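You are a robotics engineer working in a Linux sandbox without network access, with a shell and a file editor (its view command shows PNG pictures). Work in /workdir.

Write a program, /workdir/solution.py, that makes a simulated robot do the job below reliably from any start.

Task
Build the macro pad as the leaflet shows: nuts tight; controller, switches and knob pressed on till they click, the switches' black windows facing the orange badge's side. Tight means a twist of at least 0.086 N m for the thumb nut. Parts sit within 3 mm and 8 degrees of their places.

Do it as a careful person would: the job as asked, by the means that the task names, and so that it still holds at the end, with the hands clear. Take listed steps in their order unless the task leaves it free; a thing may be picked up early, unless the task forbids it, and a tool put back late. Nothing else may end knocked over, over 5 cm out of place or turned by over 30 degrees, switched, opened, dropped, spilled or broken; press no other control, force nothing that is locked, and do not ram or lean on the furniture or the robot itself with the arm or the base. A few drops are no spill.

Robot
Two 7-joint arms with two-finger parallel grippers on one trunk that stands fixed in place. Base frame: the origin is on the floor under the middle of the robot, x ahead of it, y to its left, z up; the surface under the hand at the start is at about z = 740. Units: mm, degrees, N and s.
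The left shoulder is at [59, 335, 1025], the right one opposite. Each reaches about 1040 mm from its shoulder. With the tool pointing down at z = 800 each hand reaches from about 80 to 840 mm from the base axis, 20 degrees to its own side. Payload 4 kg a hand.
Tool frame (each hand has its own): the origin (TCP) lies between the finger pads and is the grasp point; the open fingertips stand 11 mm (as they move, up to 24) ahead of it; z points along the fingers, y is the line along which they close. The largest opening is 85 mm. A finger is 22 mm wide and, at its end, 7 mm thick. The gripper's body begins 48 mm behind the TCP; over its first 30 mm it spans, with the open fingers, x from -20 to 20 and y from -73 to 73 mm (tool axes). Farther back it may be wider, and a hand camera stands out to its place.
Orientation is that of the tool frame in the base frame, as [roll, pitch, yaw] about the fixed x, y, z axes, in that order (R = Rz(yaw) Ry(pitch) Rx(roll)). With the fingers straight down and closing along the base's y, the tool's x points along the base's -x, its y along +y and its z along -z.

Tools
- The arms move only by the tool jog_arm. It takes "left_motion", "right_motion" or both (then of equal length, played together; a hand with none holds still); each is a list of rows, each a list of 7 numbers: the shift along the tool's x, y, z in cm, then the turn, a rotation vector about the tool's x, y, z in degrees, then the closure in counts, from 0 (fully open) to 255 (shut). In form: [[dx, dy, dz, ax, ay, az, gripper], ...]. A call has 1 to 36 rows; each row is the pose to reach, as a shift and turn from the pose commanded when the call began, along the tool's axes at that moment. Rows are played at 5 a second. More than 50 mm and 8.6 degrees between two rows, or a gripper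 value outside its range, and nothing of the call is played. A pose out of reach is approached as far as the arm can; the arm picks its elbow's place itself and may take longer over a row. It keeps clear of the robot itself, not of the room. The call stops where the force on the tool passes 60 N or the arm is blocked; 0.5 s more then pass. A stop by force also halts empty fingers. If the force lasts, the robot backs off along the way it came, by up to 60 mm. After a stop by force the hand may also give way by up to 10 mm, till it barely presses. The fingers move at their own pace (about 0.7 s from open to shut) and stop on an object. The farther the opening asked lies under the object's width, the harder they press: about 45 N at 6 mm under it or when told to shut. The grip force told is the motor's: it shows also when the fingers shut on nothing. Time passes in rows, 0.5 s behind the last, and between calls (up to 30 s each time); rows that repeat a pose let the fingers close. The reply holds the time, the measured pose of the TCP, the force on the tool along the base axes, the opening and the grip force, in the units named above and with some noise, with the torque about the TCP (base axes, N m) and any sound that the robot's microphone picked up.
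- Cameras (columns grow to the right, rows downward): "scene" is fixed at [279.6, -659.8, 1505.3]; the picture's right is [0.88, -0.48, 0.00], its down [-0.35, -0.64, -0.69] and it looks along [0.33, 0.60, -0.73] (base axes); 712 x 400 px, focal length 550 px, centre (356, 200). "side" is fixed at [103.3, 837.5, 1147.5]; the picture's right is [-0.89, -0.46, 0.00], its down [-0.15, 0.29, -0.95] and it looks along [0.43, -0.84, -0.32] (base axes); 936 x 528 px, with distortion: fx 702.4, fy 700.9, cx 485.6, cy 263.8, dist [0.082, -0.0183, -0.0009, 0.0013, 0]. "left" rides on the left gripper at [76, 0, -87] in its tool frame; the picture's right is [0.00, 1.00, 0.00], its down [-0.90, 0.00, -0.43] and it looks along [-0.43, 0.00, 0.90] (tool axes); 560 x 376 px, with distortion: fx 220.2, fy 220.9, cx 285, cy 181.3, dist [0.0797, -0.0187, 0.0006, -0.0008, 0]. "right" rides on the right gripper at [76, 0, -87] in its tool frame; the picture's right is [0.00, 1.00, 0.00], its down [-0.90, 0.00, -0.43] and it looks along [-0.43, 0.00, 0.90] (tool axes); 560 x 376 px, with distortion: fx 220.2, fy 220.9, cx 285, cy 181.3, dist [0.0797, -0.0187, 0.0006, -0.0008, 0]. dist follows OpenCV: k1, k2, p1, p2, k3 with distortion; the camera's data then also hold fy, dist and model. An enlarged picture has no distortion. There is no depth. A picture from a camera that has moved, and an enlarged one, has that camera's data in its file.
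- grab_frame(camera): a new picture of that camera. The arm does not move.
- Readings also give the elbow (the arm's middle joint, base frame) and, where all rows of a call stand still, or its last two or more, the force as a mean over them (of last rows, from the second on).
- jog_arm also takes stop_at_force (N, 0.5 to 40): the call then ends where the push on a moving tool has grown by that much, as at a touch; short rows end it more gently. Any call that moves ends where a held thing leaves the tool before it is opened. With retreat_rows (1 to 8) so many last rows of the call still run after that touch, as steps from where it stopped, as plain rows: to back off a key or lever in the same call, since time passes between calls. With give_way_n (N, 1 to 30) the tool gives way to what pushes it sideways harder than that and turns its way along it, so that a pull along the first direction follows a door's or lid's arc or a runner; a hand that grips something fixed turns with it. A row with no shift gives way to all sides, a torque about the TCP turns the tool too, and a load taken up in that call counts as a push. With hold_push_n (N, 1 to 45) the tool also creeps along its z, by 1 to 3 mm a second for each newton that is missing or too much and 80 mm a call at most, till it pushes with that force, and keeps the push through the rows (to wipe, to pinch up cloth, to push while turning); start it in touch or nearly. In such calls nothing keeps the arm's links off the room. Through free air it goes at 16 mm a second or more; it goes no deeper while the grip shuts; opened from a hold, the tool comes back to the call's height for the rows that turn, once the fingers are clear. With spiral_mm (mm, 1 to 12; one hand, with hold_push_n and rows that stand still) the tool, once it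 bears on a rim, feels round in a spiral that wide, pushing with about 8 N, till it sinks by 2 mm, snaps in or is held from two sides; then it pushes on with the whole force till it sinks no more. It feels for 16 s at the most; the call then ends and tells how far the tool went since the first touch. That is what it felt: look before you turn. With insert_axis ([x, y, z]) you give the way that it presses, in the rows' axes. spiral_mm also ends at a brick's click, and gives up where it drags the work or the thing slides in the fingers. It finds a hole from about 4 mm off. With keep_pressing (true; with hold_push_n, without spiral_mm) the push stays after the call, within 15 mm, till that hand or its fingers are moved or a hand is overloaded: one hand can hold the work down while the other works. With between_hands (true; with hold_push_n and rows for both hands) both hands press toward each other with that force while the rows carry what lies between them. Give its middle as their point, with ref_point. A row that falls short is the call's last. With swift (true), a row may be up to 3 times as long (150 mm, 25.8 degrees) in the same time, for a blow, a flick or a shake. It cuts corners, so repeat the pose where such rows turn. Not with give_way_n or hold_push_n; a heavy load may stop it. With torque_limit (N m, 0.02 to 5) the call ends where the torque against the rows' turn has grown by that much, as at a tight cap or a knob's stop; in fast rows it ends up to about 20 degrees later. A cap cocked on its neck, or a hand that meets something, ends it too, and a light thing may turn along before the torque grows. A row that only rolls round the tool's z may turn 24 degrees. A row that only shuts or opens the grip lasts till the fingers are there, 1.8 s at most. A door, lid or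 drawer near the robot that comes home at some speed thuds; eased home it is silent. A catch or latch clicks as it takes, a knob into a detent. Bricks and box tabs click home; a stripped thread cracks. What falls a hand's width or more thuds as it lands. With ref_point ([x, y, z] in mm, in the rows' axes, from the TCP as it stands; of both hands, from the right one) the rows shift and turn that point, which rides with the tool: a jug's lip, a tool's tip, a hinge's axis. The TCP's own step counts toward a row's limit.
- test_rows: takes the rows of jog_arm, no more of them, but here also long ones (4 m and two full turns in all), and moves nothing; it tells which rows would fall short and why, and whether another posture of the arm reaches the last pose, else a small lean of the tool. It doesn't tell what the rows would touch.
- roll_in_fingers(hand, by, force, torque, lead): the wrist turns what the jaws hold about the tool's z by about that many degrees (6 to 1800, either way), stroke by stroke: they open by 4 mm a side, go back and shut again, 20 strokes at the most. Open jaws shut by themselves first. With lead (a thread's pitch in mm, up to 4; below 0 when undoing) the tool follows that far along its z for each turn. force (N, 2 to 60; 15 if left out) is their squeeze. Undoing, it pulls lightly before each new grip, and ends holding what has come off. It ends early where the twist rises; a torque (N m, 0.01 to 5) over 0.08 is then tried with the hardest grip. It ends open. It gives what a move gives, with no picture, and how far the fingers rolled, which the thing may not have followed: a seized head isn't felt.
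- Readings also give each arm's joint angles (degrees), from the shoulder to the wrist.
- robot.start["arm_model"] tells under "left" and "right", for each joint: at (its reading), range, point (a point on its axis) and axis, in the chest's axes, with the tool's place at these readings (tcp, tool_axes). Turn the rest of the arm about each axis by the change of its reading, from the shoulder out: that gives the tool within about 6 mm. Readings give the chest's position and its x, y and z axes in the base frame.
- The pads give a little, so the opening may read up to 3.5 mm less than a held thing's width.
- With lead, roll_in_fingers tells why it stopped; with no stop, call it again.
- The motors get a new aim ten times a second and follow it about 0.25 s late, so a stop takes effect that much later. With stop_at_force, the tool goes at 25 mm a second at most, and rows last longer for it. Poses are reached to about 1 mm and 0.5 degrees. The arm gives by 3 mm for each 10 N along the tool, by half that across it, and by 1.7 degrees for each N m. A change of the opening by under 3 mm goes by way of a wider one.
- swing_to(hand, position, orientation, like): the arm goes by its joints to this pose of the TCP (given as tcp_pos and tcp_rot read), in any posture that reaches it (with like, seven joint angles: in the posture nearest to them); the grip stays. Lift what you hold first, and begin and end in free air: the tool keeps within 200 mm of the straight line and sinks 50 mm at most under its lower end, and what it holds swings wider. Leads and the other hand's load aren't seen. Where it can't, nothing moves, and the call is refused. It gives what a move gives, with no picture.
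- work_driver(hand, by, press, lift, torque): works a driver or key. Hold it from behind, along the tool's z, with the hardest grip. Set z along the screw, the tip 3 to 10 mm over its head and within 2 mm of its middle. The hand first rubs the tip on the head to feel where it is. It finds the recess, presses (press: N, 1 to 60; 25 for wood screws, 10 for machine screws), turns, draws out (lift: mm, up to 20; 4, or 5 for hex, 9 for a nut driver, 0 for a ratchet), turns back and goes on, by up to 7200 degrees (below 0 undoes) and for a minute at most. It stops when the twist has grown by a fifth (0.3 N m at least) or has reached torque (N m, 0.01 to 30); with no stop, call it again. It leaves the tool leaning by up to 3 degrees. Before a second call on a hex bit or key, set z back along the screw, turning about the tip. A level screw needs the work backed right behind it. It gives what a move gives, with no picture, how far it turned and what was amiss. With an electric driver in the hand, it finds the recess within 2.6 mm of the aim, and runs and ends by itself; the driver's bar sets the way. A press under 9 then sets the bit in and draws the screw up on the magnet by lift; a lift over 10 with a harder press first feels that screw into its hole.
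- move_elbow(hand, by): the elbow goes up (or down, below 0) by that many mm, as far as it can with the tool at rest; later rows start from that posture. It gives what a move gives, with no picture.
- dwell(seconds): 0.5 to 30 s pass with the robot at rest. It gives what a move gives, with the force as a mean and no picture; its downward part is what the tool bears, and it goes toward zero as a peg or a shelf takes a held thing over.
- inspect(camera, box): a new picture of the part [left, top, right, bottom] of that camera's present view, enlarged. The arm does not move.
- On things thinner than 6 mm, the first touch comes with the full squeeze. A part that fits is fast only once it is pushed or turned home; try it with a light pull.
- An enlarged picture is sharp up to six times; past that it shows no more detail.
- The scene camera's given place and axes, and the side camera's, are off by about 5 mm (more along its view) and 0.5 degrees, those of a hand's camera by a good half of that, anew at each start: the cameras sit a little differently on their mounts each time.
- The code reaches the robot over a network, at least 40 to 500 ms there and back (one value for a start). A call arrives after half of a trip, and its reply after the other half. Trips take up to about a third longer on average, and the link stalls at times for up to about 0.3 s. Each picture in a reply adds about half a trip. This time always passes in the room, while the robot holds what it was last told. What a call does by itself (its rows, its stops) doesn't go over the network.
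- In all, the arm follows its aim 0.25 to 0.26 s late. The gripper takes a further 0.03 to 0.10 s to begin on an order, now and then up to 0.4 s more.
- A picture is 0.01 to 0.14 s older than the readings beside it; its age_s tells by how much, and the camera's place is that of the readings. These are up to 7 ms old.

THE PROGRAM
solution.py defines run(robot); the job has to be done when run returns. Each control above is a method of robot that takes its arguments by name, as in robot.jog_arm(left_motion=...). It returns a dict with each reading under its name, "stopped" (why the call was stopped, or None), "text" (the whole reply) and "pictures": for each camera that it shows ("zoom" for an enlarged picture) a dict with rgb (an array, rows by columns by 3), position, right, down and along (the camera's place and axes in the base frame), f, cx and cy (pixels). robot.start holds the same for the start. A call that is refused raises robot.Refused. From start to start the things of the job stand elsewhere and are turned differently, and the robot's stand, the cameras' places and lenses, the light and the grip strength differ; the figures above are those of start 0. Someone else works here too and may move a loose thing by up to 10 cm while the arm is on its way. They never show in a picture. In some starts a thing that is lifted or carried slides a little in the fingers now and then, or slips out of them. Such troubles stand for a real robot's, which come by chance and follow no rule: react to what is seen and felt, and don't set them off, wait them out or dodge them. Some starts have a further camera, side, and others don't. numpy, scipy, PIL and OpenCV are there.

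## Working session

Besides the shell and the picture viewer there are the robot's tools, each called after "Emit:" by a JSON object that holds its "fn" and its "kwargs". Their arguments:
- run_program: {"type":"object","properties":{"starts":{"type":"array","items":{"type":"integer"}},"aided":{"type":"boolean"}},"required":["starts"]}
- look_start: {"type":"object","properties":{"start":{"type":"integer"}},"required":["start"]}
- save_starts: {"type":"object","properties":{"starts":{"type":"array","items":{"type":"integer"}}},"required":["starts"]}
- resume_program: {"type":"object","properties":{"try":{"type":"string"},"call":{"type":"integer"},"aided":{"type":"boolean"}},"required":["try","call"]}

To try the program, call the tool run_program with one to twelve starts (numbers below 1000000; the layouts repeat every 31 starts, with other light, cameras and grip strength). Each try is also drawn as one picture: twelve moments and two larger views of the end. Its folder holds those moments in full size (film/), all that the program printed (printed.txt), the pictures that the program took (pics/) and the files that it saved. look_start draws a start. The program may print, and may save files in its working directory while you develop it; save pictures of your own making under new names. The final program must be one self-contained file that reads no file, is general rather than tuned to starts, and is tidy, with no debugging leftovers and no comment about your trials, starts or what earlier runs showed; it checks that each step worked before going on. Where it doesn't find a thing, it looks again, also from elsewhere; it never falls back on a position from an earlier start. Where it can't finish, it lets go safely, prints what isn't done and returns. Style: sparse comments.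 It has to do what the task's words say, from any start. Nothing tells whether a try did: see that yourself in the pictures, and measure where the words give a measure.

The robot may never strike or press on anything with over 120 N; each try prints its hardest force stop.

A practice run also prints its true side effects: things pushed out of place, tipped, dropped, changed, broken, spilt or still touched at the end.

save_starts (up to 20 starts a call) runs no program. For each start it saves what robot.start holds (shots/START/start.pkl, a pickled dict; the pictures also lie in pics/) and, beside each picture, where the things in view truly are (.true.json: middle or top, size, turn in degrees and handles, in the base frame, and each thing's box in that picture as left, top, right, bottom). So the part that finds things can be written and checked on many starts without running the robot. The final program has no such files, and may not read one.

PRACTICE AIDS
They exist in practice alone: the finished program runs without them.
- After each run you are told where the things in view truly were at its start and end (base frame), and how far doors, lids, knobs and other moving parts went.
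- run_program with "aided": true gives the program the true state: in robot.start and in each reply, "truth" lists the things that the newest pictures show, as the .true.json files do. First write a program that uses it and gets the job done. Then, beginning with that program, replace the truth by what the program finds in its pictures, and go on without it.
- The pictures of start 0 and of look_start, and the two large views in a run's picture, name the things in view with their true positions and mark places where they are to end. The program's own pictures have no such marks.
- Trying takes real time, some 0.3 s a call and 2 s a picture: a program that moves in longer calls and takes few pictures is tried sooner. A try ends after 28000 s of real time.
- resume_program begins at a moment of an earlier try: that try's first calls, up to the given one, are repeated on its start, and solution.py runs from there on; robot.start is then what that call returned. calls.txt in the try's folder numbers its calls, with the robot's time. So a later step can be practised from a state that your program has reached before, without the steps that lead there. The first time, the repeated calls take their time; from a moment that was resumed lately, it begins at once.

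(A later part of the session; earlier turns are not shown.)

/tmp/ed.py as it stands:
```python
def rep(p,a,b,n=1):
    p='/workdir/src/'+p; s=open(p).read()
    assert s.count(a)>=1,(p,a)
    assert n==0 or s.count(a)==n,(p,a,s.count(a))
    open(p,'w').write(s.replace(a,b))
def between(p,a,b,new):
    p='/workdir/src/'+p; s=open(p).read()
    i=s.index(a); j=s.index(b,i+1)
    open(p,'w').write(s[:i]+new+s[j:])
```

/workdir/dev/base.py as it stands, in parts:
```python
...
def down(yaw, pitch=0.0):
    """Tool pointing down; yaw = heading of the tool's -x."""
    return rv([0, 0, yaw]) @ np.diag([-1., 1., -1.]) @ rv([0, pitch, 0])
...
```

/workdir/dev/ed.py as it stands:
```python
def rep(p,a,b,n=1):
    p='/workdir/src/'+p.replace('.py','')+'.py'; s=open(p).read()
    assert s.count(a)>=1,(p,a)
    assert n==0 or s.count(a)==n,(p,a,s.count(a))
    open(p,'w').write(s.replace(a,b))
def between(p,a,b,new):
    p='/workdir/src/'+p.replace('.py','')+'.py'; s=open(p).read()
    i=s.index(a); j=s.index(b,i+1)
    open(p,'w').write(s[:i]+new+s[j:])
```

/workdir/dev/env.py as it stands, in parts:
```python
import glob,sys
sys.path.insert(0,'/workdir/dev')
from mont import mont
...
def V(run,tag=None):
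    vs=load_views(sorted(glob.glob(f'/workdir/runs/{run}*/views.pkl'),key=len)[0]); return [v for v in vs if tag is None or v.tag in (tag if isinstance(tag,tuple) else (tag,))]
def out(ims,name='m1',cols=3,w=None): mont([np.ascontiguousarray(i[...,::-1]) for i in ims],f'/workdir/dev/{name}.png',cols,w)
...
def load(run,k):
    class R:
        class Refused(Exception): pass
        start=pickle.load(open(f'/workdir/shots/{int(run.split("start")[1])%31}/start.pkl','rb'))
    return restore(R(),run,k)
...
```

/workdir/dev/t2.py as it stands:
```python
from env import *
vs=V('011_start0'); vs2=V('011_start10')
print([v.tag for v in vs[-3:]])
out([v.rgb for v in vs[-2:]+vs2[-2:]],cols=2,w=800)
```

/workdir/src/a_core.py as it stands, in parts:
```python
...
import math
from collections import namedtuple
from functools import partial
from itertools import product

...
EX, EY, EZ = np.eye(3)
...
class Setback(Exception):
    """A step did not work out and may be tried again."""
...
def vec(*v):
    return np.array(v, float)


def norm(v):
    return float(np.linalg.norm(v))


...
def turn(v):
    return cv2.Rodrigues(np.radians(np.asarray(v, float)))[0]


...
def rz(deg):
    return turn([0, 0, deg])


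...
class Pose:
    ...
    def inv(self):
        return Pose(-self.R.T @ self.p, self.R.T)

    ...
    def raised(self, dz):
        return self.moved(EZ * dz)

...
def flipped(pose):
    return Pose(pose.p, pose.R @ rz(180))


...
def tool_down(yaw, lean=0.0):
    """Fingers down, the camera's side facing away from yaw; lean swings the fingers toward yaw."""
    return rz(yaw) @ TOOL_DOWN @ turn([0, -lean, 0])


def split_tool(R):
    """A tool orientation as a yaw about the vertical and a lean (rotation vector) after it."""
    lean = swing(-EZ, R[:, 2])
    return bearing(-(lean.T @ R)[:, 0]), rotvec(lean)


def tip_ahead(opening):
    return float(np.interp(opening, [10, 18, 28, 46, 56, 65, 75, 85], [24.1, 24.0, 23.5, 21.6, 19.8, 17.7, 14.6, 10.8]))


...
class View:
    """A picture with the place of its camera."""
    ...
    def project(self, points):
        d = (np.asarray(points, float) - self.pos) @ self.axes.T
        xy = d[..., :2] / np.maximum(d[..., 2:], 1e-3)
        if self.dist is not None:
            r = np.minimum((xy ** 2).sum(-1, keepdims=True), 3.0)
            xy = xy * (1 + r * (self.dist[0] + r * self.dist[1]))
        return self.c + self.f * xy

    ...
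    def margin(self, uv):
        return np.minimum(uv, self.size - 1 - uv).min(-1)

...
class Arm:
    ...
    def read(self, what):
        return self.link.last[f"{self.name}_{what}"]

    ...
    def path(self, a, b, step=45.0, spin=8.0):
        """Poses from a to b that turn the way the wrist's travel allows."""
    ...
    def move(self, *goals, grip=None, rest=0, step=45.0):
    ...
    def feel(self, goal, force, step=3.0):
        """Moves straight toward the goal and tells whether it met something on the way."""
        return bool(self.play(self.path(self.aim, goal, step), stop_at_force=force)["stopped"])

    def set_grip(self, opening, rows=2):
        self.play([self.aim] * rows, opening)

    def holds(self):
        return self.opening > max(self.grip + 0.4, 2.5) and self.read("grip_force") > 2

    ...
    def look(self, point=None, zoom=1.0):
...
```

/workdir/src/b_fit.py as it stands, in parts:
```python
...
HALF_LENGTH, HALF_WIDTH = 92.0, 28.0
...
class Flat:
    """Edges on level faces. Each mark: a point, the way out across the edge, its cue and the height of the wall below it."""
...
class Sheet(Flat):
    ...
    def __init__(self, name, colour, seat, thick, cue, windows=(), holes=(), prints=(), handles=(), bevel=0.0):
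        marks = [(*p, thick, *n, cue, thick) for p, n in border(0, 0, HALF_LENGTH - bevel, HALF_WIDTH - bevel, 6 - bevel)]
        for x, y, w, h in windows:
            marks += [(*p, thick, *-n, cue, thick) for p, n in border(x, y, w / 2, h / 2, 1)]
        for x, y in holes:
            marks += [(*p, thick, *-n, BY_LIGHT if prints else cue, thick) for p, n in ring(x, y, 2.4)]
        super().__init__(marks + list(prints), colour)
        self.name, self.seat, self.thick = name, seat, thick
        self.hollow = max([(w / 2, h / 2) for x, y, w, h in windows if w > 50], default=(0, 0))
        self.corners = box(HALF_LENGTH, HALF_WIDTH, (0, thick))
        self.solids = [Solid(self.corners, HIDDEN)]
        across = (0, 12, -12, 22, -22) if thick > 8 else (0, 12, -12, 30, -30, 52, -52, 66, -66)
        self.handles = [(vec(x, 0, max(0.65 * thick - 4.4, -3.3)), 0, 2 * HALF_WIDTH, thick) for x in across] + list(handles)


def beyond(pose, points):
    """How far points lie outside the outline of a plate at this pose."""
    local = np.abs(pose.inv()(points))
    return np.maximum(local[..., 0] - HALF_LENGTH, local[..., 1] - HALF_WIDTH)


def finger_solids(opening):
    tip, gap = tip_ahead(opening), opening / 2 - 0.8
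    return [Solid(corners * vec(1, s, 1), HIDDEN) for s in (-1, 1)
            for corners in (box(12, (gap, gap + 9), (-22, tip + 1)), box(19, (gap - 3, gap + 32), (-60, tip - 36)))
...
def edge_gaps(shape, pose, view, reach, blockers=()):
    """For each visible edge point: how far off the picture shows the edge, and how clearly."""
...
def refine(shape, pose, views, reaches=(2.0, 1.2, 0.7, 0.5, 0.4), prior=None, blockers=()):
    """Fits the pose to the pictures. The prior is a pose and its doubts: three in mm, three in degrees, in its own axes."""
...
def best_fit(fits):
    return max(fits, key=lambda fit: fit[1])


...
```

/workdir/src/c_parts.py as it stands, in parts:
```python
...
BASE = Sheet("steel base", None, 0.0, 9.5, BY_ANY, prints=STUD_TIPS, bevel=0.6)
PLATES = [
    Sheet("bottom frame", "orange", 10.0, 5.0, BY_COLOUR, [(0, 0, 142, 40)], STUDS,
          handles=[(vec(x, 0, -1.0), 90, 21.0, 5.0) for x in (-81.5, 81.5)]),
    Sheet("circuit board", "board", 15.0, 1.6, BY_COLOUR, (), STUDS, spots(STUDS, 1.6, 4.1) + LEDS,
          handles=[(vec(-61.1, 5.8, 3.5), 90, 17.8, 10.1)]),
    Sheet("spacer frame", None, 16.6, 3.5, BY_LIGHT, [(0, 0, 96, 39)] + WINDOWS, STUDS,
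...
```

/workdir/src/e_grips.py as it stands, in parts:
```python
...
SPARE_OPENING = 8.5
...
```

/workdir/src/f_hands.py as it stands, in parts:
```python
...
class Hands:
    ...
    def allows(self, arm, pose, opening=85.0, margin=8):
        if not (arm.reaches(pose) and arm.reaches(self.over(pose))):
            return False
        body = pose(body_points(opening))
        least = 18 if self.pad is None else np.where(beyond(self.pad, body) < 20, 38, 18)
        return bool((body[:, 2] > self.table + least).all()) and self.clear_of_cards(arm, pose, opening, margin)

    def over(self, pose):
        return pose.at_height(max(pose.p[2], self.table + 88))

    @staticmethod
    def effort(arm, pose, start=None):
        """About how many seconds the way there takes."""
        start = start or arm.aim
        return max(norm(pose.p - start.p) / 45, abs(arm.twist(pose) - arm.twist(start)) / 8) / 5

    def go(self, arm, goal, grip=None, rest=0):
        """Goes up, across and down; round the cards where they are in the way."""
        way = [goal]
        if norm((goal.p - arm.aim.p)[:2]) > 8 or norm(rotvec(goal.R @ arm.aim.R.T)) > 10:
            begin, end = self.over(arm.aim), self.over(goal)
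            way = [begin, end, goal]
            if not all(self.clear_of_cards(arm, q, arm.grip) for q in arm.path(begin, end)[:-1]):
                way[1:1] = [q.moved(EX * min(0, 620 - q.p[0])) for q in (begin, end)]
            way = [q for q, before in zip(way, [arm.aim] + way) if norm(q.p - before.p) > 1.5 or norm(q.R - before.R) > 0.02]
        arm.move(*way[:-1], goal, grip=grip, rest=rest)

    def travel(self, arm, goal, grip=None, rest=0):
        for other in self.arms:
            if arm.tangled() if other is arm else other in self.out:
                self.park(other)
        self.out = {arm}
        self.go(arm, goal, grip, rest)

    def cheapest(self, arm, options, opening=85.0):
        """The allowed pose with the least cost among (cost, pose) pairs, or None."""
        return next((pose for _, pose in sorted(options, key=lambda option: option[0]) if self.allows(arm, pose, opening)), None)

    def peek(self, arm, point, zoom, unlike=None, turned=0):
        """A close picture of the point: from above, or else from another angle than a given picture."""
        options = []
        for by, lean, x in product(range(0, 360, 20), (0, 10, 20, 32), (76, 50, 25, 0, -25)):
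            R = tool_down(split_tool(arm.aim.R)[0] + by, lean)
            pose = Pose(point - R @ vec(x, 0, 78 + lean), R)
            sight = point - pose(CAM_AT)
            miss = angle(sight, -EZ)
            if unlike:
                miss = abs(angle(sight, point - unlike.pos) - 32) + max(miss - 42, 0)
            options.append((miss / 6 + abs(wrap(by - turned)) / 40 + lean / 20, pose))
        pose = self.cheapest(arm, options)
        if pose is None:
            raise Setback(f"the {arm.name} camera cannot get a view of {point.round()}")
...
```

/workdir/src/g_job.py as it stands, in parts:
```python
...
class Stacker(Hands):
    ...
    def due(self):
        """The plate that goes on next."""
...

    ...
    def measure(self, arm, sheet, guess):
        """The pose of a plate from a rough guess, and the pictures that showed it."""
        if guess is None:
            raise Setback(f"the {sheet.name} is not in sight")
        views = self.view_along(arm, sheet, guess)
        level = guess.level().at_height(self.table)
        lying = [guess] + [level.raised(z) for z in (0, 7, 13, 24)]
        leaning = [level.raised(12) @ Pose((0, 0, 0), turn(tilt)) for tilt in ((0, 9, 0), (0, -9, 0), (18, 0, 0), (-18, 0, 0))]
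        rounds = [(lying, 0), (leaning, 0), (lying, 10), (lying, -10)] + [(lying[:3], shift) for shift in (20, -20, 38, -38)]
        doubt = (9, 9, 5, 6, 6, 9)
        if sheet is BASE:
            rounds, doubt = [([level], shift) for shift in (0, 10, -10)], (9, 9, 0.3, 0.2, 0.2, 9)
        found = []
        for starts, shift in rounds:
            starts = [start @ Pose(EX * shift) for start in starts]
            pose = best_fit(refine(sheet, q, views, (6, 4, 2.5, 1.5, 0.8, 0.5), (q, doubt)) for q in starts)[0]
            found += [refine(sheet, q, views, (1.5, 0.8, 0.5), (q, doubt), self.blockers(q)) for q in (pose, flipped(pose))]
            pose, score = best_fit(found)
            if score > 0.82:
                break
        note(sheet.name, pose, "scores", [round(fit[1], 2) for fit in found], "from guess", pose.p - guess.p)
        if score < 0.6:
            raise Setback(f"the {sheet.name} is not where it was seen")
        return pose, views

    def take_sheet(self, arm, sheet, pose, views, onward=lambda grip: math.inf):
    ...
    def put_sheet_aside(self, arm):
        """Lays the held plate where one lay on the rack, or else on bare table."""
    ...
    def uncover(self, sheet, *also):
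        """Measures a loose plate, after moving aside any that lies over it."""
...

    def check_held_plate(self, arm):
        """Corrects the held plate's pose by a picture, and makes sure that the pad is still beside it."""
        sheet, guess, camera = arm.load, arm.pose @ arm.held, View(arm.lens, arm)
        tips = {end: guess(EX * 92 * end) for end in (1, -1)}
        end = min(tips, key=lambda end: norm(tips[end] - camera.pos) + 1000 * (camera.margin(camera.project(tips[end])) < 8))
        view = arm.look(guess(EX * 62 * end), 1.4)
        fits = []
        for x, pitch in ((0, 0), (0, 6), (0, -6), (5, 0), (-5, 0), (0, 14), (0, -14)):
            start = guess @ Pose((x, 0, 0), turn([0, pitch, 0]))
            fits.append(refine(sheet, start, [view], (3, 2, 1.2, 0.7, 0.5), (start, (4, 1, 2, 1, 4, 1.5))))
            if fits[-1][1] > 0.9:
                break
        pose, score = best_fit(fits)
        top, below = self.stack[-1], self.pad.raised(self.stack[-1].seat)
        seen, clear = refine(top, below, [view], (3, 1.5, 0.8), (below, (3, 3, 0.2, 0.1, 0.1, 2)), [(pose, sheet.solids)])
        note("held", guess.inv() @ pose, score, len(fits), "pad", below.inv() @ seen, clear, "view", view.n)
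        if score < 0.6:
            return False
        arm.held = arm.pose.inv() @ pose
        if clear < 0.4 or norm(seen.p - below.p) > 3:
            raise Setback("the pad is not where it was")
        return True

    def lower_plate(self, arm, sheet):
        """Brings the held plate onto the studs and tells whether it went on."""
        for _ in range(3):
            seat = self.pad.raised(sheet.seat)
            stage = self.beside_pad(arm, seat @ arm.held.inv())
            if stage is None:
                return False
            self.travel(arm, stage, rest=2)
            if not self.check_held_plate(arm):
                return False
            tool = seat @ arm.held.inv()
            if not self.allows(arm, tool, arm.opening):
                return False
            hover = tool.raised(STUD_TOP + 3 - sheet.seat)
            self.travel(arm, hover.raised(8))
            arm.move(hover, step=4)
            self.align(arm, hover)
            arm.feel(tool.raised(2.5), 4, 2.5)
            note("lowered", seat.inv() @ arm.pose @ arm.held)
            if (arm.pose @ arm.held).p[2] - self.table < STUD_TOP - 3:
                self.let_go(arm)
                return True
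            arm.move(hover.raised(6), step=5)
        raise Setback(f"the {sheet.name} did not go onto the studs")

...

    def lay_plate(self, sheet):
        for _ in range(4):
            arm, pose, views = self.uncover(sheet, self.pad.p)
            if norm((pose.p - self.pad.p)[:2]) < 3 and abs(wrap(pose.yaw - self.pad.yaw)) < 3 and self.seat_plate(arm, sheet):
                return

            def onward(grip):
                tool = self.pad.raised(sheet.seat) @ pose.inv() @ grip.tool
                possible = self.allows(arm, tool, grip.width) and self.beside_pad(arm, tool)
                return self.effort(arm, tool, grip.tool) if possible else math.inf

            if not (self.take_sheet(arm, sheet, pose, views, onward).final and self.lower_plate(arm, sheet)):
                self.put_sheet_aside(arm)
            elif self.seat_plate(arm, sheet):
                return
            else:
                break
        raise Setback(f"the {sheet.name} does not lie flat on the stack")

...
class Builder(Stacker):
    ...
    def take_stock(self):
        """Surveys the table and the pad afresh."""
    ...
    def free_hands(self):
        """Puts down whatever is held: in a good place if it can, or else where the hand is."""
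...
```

```bash
cd /workdir && sed -n '/^def squeezed/,$p' src/e_grips.py && python3 - <<'E'
import sys; sys.path.insert(0,'/workdir/dev')
from ed import *
rep('a_core','''from collections import namedtuple
''','''from collections import namedtuple
from copy import copy
''')
rep('b_fit','''        self.name, self.seat, self.thick = name, seat, thick
''','''        self.name, self.seat, self.thick, self.printed = name, seat, thick, bool(prints)
''')
rep('b_fit','''2 * HALF_WIDTH, thick) for x in across] + list(handles)
''','''2 * HALF_WIDTH, thick) for x in across] + list(handles)
        self.underside = copy(self)
        self.underside.marks = np.array(marks) * (1, -1, 1, 1, -1, 1, 1)
        self.underside.handles = [(tips * (1, -1, 1), *rest) for tips, *rest in self.handles if tips[2] < thick]

    def inverted(self, pose, views):
        """Whether the pictures show the plate's underside."""
        top, under = (max(refine(face, start, views, (1.5, 0.8, 0.5))[1] for start in (pose, flipped(pose)))
                      for face in (self, self.underside))
        note("faces", top, under)
        return under > max(top + (0.2 if self.printed else 0.01), 0.7)
''')
rep('g_job','''        if score < 0.6:
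            raise Setback(f"the {sheet.name} is not where it was seen")''','''        if score < 0.6 and (sheet is BASE or not sheet.inverted(pose, views)):
            raise Setback(f"the {sheet.name} is not where it was seen")''')
between('g_job','''    def check_held_plate''','''    def lower_plate''','''    @staticmethod
    def refit_held_plate(arm):
        """Corrects the held plate's pose by a picture; returns the picture, or None if it did not show the plate."""
        sheet, guess, camera = arm.load, arm.pose @ arm.held, View(arm.lens, arm)
        tips = {end: guess(EX * 92 * end) for end in (1, -1)}
        end = min(tips, key=lambda end: norm(tips[end] - camera.pos) + 1000 * (camera.margin(camera.project(tips[end])) < 8))
        view = arm.look(guess(EX * 62 * end), 1.4)
        fits = []
        for x, pitch in ((0, 0), (0, 6), (0, -6), (5, 0), (-5, 0), (0, 14), (0, -14)):
            start = guess @ Pose((x, 0, 0), turn([0, pitch, 0]))
            fits.append(refine(sheet, start, [view], (3, 2, 1.2, 0.7, 0.5), (start, (4, 1, 2, 1, 4, 1.5))))
            if fits[-1][1] > 0.9:
                break
        pose, score = best_fit(fits)
        note("held", guess.inv() @ pose, score, len(fits), "view", view.n)
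        if score < 0.6:
            return None
        arm.held = arm.pose.inv() @ pose
        return view

    def check_held_plate(self, arm):
        """Tells whether the held plate's pose is known, and makes sure that the pad is still beside it."""
        view = self.refit_held_plate(arm)
        if view is None:
            return False
        top, below = self.stack[-1], self.pad.raised(self.stack[-1].seat)
        plate = [(arm.pose @ arm.held, arm.load.solids)]
        seen, clear = refine(top, below, [view], (3, 1.5, 0.8), (below, (3, 3, 0.2, 0.1, 0.1, 2)), plate)
        note("pad", below.inv() @ seen, clear)
        if clear < 0.4 or norm(seen.p - below.p) > 3:
            raise Setback("the pad is not where it was")
        return True

''')
rep('g_job','''    def lay_plate(self, sheet):
        for _ in range(4):
            arm, pose, views = self.uncover(sheet, self.pad.p)
''','''    def meeting(self, giver, taker):
        """The pose at which an upturned plate can change hands on edge, and each hand's way there."""
        def approach(tool):
            back = tool @ Pose(EZ * -130)
            return [Pose(back.p, tool_down(split_tool(tool.R)[0])), back, tool]

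        gripped = giver.held.inv()(EZ * tip_ahead(giver.opening))[0]
        free = vec(gripped - math.copysign(max(abs(gripped), 50), gripped), 0, tip_ahead(2 * HALF_WIDTH) - 6)
        for heading, x, spin, way in product((0, 20, -20, 35, -35), (490, 560), (0, 180), (0, 180)):
            upturned = Pose((x, 0, self.table + 160), rz(heading) @ turn([-90 * giver.side, 0, 0]) @ rz(spin))
            pose = upturned @ Pose(EZ * giver.load.thick, turn([180, 0, 0]))
            ways = {giver: approach(upturned @ giver.held.inv()), taker: approach(pose @ Pose(free, tool_down(way)))}
            if all(self.allows(arm, tool) for arm in ways for tool in ways[arm]):
                return pose, ways
        raise Setback(f"the hands cannot meet to turn the {giver.load.name} over")

    def turn_over(self, giver, sheet):
        """Passes the held plate to the other hand, which takes it by its top side and lays it down."""
        taker = next(arm for arm in self.arms if arm is not giver)
        self.travel(giver, self.over(giver.aim), rest=2)
        self.refit_held_plate(giver)
        giver.load = sheet
        pose, ways = self.meeting(giver, taker)
        self.travel(giver, ways[giver][0])
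        giver.move(*ways[giver][1:])
        self.out.add(taker)
        taker.move(*ways[taker][:2], ways[taker][2] @ Pose(EZ * -20), grip=85)
        if not taker.feel(ways[taker][2], 4, 4):
            taker.set_grip(2 * HALF_WIDTH - 10, 4)
        note("met", taker.opening, taker.read("grip_force"), taker.force, giver.opening, ways[taker][2].inv() @ taker.pose)
        if taker.holds():
            giver.load, taker.load, taker.held = None, sheet, taker.pose.inv() @ pose
        empty, laden = (giver, taker) if taker.load else (taker, giver)
        empty.set_grip(min(empty.opening + SPARE_OPENING, 85), 3)
        for arm in (empty, laden):
            arm.move(*ways[arm][1::-1])
        self.put_sheet_aside(laden)

    def lay_plate(self, sheet):
        for _ in range(5):
            arm, pose, views = self.uncover(sheet, self.pad.p)
            if sheet.inverted(pose, views):
                del self.loose[sheet]
                self.take_sheet(arm, sheet.underside, pose, views)
                self.turn_over(arm, sheet)
                continue
''')
E
cat >> dev/dbg.py <<'E'

def invert_test(job):
    sheet=job.due()
    try:
        arm,pose,views=job.uncover(sheet,job.pad.p)
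        job.take_sheet(arm,sheet,pose,views); job.turn_over(arm,sheet); note('TEST INVERTED',sheet.name)
    except Setback as e: note('TEST TROUBLE',e)
    job.free_hands(); job.take_stock()
E
cat > /tmp/t.py <<'E'
exec(open('/workdir/dev/env.py').read())
import re
_note=note
for run in sorted(os.path.dirname(f) for f in glob.glob('/workdir/runs/03[0-7]_start*/views.pkl')):
    txt=open(run+'/printed.txt').read()
    run=os.path.basename(run); vs=V(run); o=[]
    al=[v for v in vs if v.tag=='peek<view_along']
    calls=open(f'/workdir/runs/{run}/calls.txt').read().splitlines()
    idx={}; k=0
    for l in calls:
        w=l.split()
        if w and w[0].isdigit() and w[-1] in('inspect','grab_frame'): idx[int(w[0])]=k; k+=1
    if k!=len(vs): continue
    for c,name,p,tilt,yaw in re.findall(r'\[(\d+) \d+s\] (circuit board|spacer frame|switch plate) <\[(.*?)\] tilt (.*?) yaw (.*?)> scores',txt)[:9]:
        sh=next(s for s in PLATES if s.name==name); n=idx[int(c)]; views=vs[n-1:n+1]
        q=Pose([float(x) for x in p.split()],rz(float(yaw))); t=float(tilt)
        q=best_fit(refine(sh,q@Pose((0,0,0),turn(rz(a)[0]*t)),views,(4,2.5,1.5,.8,.5)) for a in (range(0,360,45) if t>2 else [0]))[0]
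        note=lambda *a:o.append(f'{name[:2]} {a[1]:.2f}/{a[2]:.2f}')
        if sh.inverted(q,views): o[-1]+='!!'
    print(run,'; '.join(o),flush=True)
E
timeout 560 python3 /tmp/t.py
```

```text
def squeezed(held, point, is_round):
    """A part's pose in the tool once the fingers have centred it and turned it flat to their pads."""
    if is_round:
        axis = unit(EY - held.R[:, 2] * held.R[1, 2])
    else:
        k = np.abs(held.R[1]).argmax()
        axis = held.R[:, k] * np.sign(held.R[1, k])
    R = swing(axis, EY) @ held.R
    return Pose(held(point) * vec(1, 0, 1) - R @ point, R)
031_start3 
031_start38 
031_start7 
031_start9 
032_start0 ci 0.95/0.95; sp 0.96/0.94; sw 0.87/0.83
032_start4 ci 0.90/0.89; sw 0.71/0.70; sp 0.89/0.88; sw 0.87/0.87
033_start14 ci 0.94/0.95; ci 0.95/0.96; sp 0.96/0.94; sw 0.91/0.88
033_start6 ci 0.94/0.93; sp 0.94/0.93; sw 0.84/0.83
036_start12 ci 0.95/0.94; sw 0.66/0.65; ci 0.82/0.81; sp 0.92/0.90; sw 0.86/0.84
036_start2 ci 0.94/0.94; sp 0.95/0.91; sw 0.90/0.87; sw 0.92/0.87
036_start41 ci 0.95/0.94; sp 0.94/0.93; sp 0.95/0.94; sw 0.89/0.88
036_start7 ci 0.95/0.95; ci 0.96/0.97; ci 0.95/0.96; ci 0.96/0.97; ci 0.92/0.94; sp 0.94/0.94; sw 0.89/0.86; sw 0.90/0.87
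037_start12 ci 0.93/0.92; sw 0.64/0.64; ci 0.95/0.93; sp 0.96/0.96; sw 0.85/0.83
037_start2 ci 0.92/0.92; sp 0.96/0.94; sp 0.93/0.95!!; sp 0.92/0.94!!; sp 0.93/0.94!!; sp 0.93/0.95!!; sp 0.93/0.96!!; sp 0.94/0.94; sp 0.95/0.95
037_start41 ci 0.96/0.93; sp 0.95/0.94; sw 0.88/0.87; sw 0.92/0.91; sw 0.91/0.90; sw 0.94/0.91; sw 0.88/0.86; sw 0.89/0.88
037_start5 ci 0.93/0.93; sp 0.96/0.94; sw 0.90/0.86
```

```bash
cd /workdir && python3 - <<'E'
s=open('/tmp/t.py').read()
i=s.index("        note=lambda"); j=s.index("    print(run,")
s=s[:i]+'''        r=[]
        for a,b in ((sh,sh.underside),(sh.underside,sh)):
            lone=np.linalg.norm(a.marks[:,None,:5]-a.marks[:,:5]*(1,-1,1,1,-1),axis=2).min(1)>1.9
            if not lone.any(): r.append(0); continue
            f=[edge_gaps(Flat(a.marks[lone],a.colour),q,v,.5) for v in views]
            r.append(np.mean(np.concatenate([x[3] for x in f])))
        o.append(f'{name[:2]} {r[0]:.2f}/{r[1]:.2f}')
'''+s[j:]
open('/tmp/t2.py','w').write(s.replace('[:9]','[:13]'))
E
timeout 560 python3 /tmp/t2.py
```

```text
031_start3 
031_start38 
031_start7 
031_start9 
032_start0 ci 1.00/0.00; sp 1.00/0.04; sw 0.99/0.00
032_start4 ci 1.00/0.00; sw 1.00/0.00; sp 1.00/0.02; sw 1.00/0.00
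033_start14 ci 1.00/0.00; ci 1.00/0.00; sp 1.00/0.03; sw 1.00/0.00
033_start6 ci 1.00/0.00; sp 1.00/0.02; sw 1.00/0.00
036_start12 ci 1.00/0.00; sw 0.30/0.25; ci 1.00/0.00; sp 1.00/0.02; sw 1.00/0.05
036_start2 ci 1.00/0.00; sp 1.00/0.03; sw 1.00/0.00; sw 0.98/0.00
036_start41 ci 1.00/0.00; sp 1.00/0.03; sp 1.00/0.03; sw 1.00/0.00
036_start7 ci 1.00/0.00; ci 1.00/0.00; ci 1.00/0.00; ci 1.00/0.00; ci 1.00/0.00; sp nan/nan; sw 1.00/0.00; sw 1.00/0.00
037_start12 ci 1.00/0.00; sw 0.28/0.25; ci 1.00/0.00; sp 1.00/nan; sw 1.00/0.00
037_start2 ci 1.00/0.00; sp 1.00/0.03; sp 0.05/1.00; sp 0.04/1.00; sp 0.03/1.00; sp 0.02/1.00; sp 0.03/1.00; sp nan/nan; sp nan/nan; sp nan/1.00; sp 0.02/1.00; sp nan/nan; sp nan/nan
037_start41 ci 1.00/0.00; sp 1.00/0.03; sw 1.00/0.00; sw 1.00/0.00; sw 1.00/0.00; sw 1.00/0.00; sw 1.00/0.00; sw 0.99/0.00
037_start5 ci 1.00/0.00; sp 1.00/0.02; sw 1.00/0.03
numpy/_core/fromnumeric.py:3860: RuntimeWarning: Mean of empty slice.
  return _methods._mean(a, axis=axis, dtype=dtype,
numpy/_core/_methods.py:144: RuntimeWarning: invalid value encountered in scalar divide
  ret = ret.dtype.type(ret / rcount)
```

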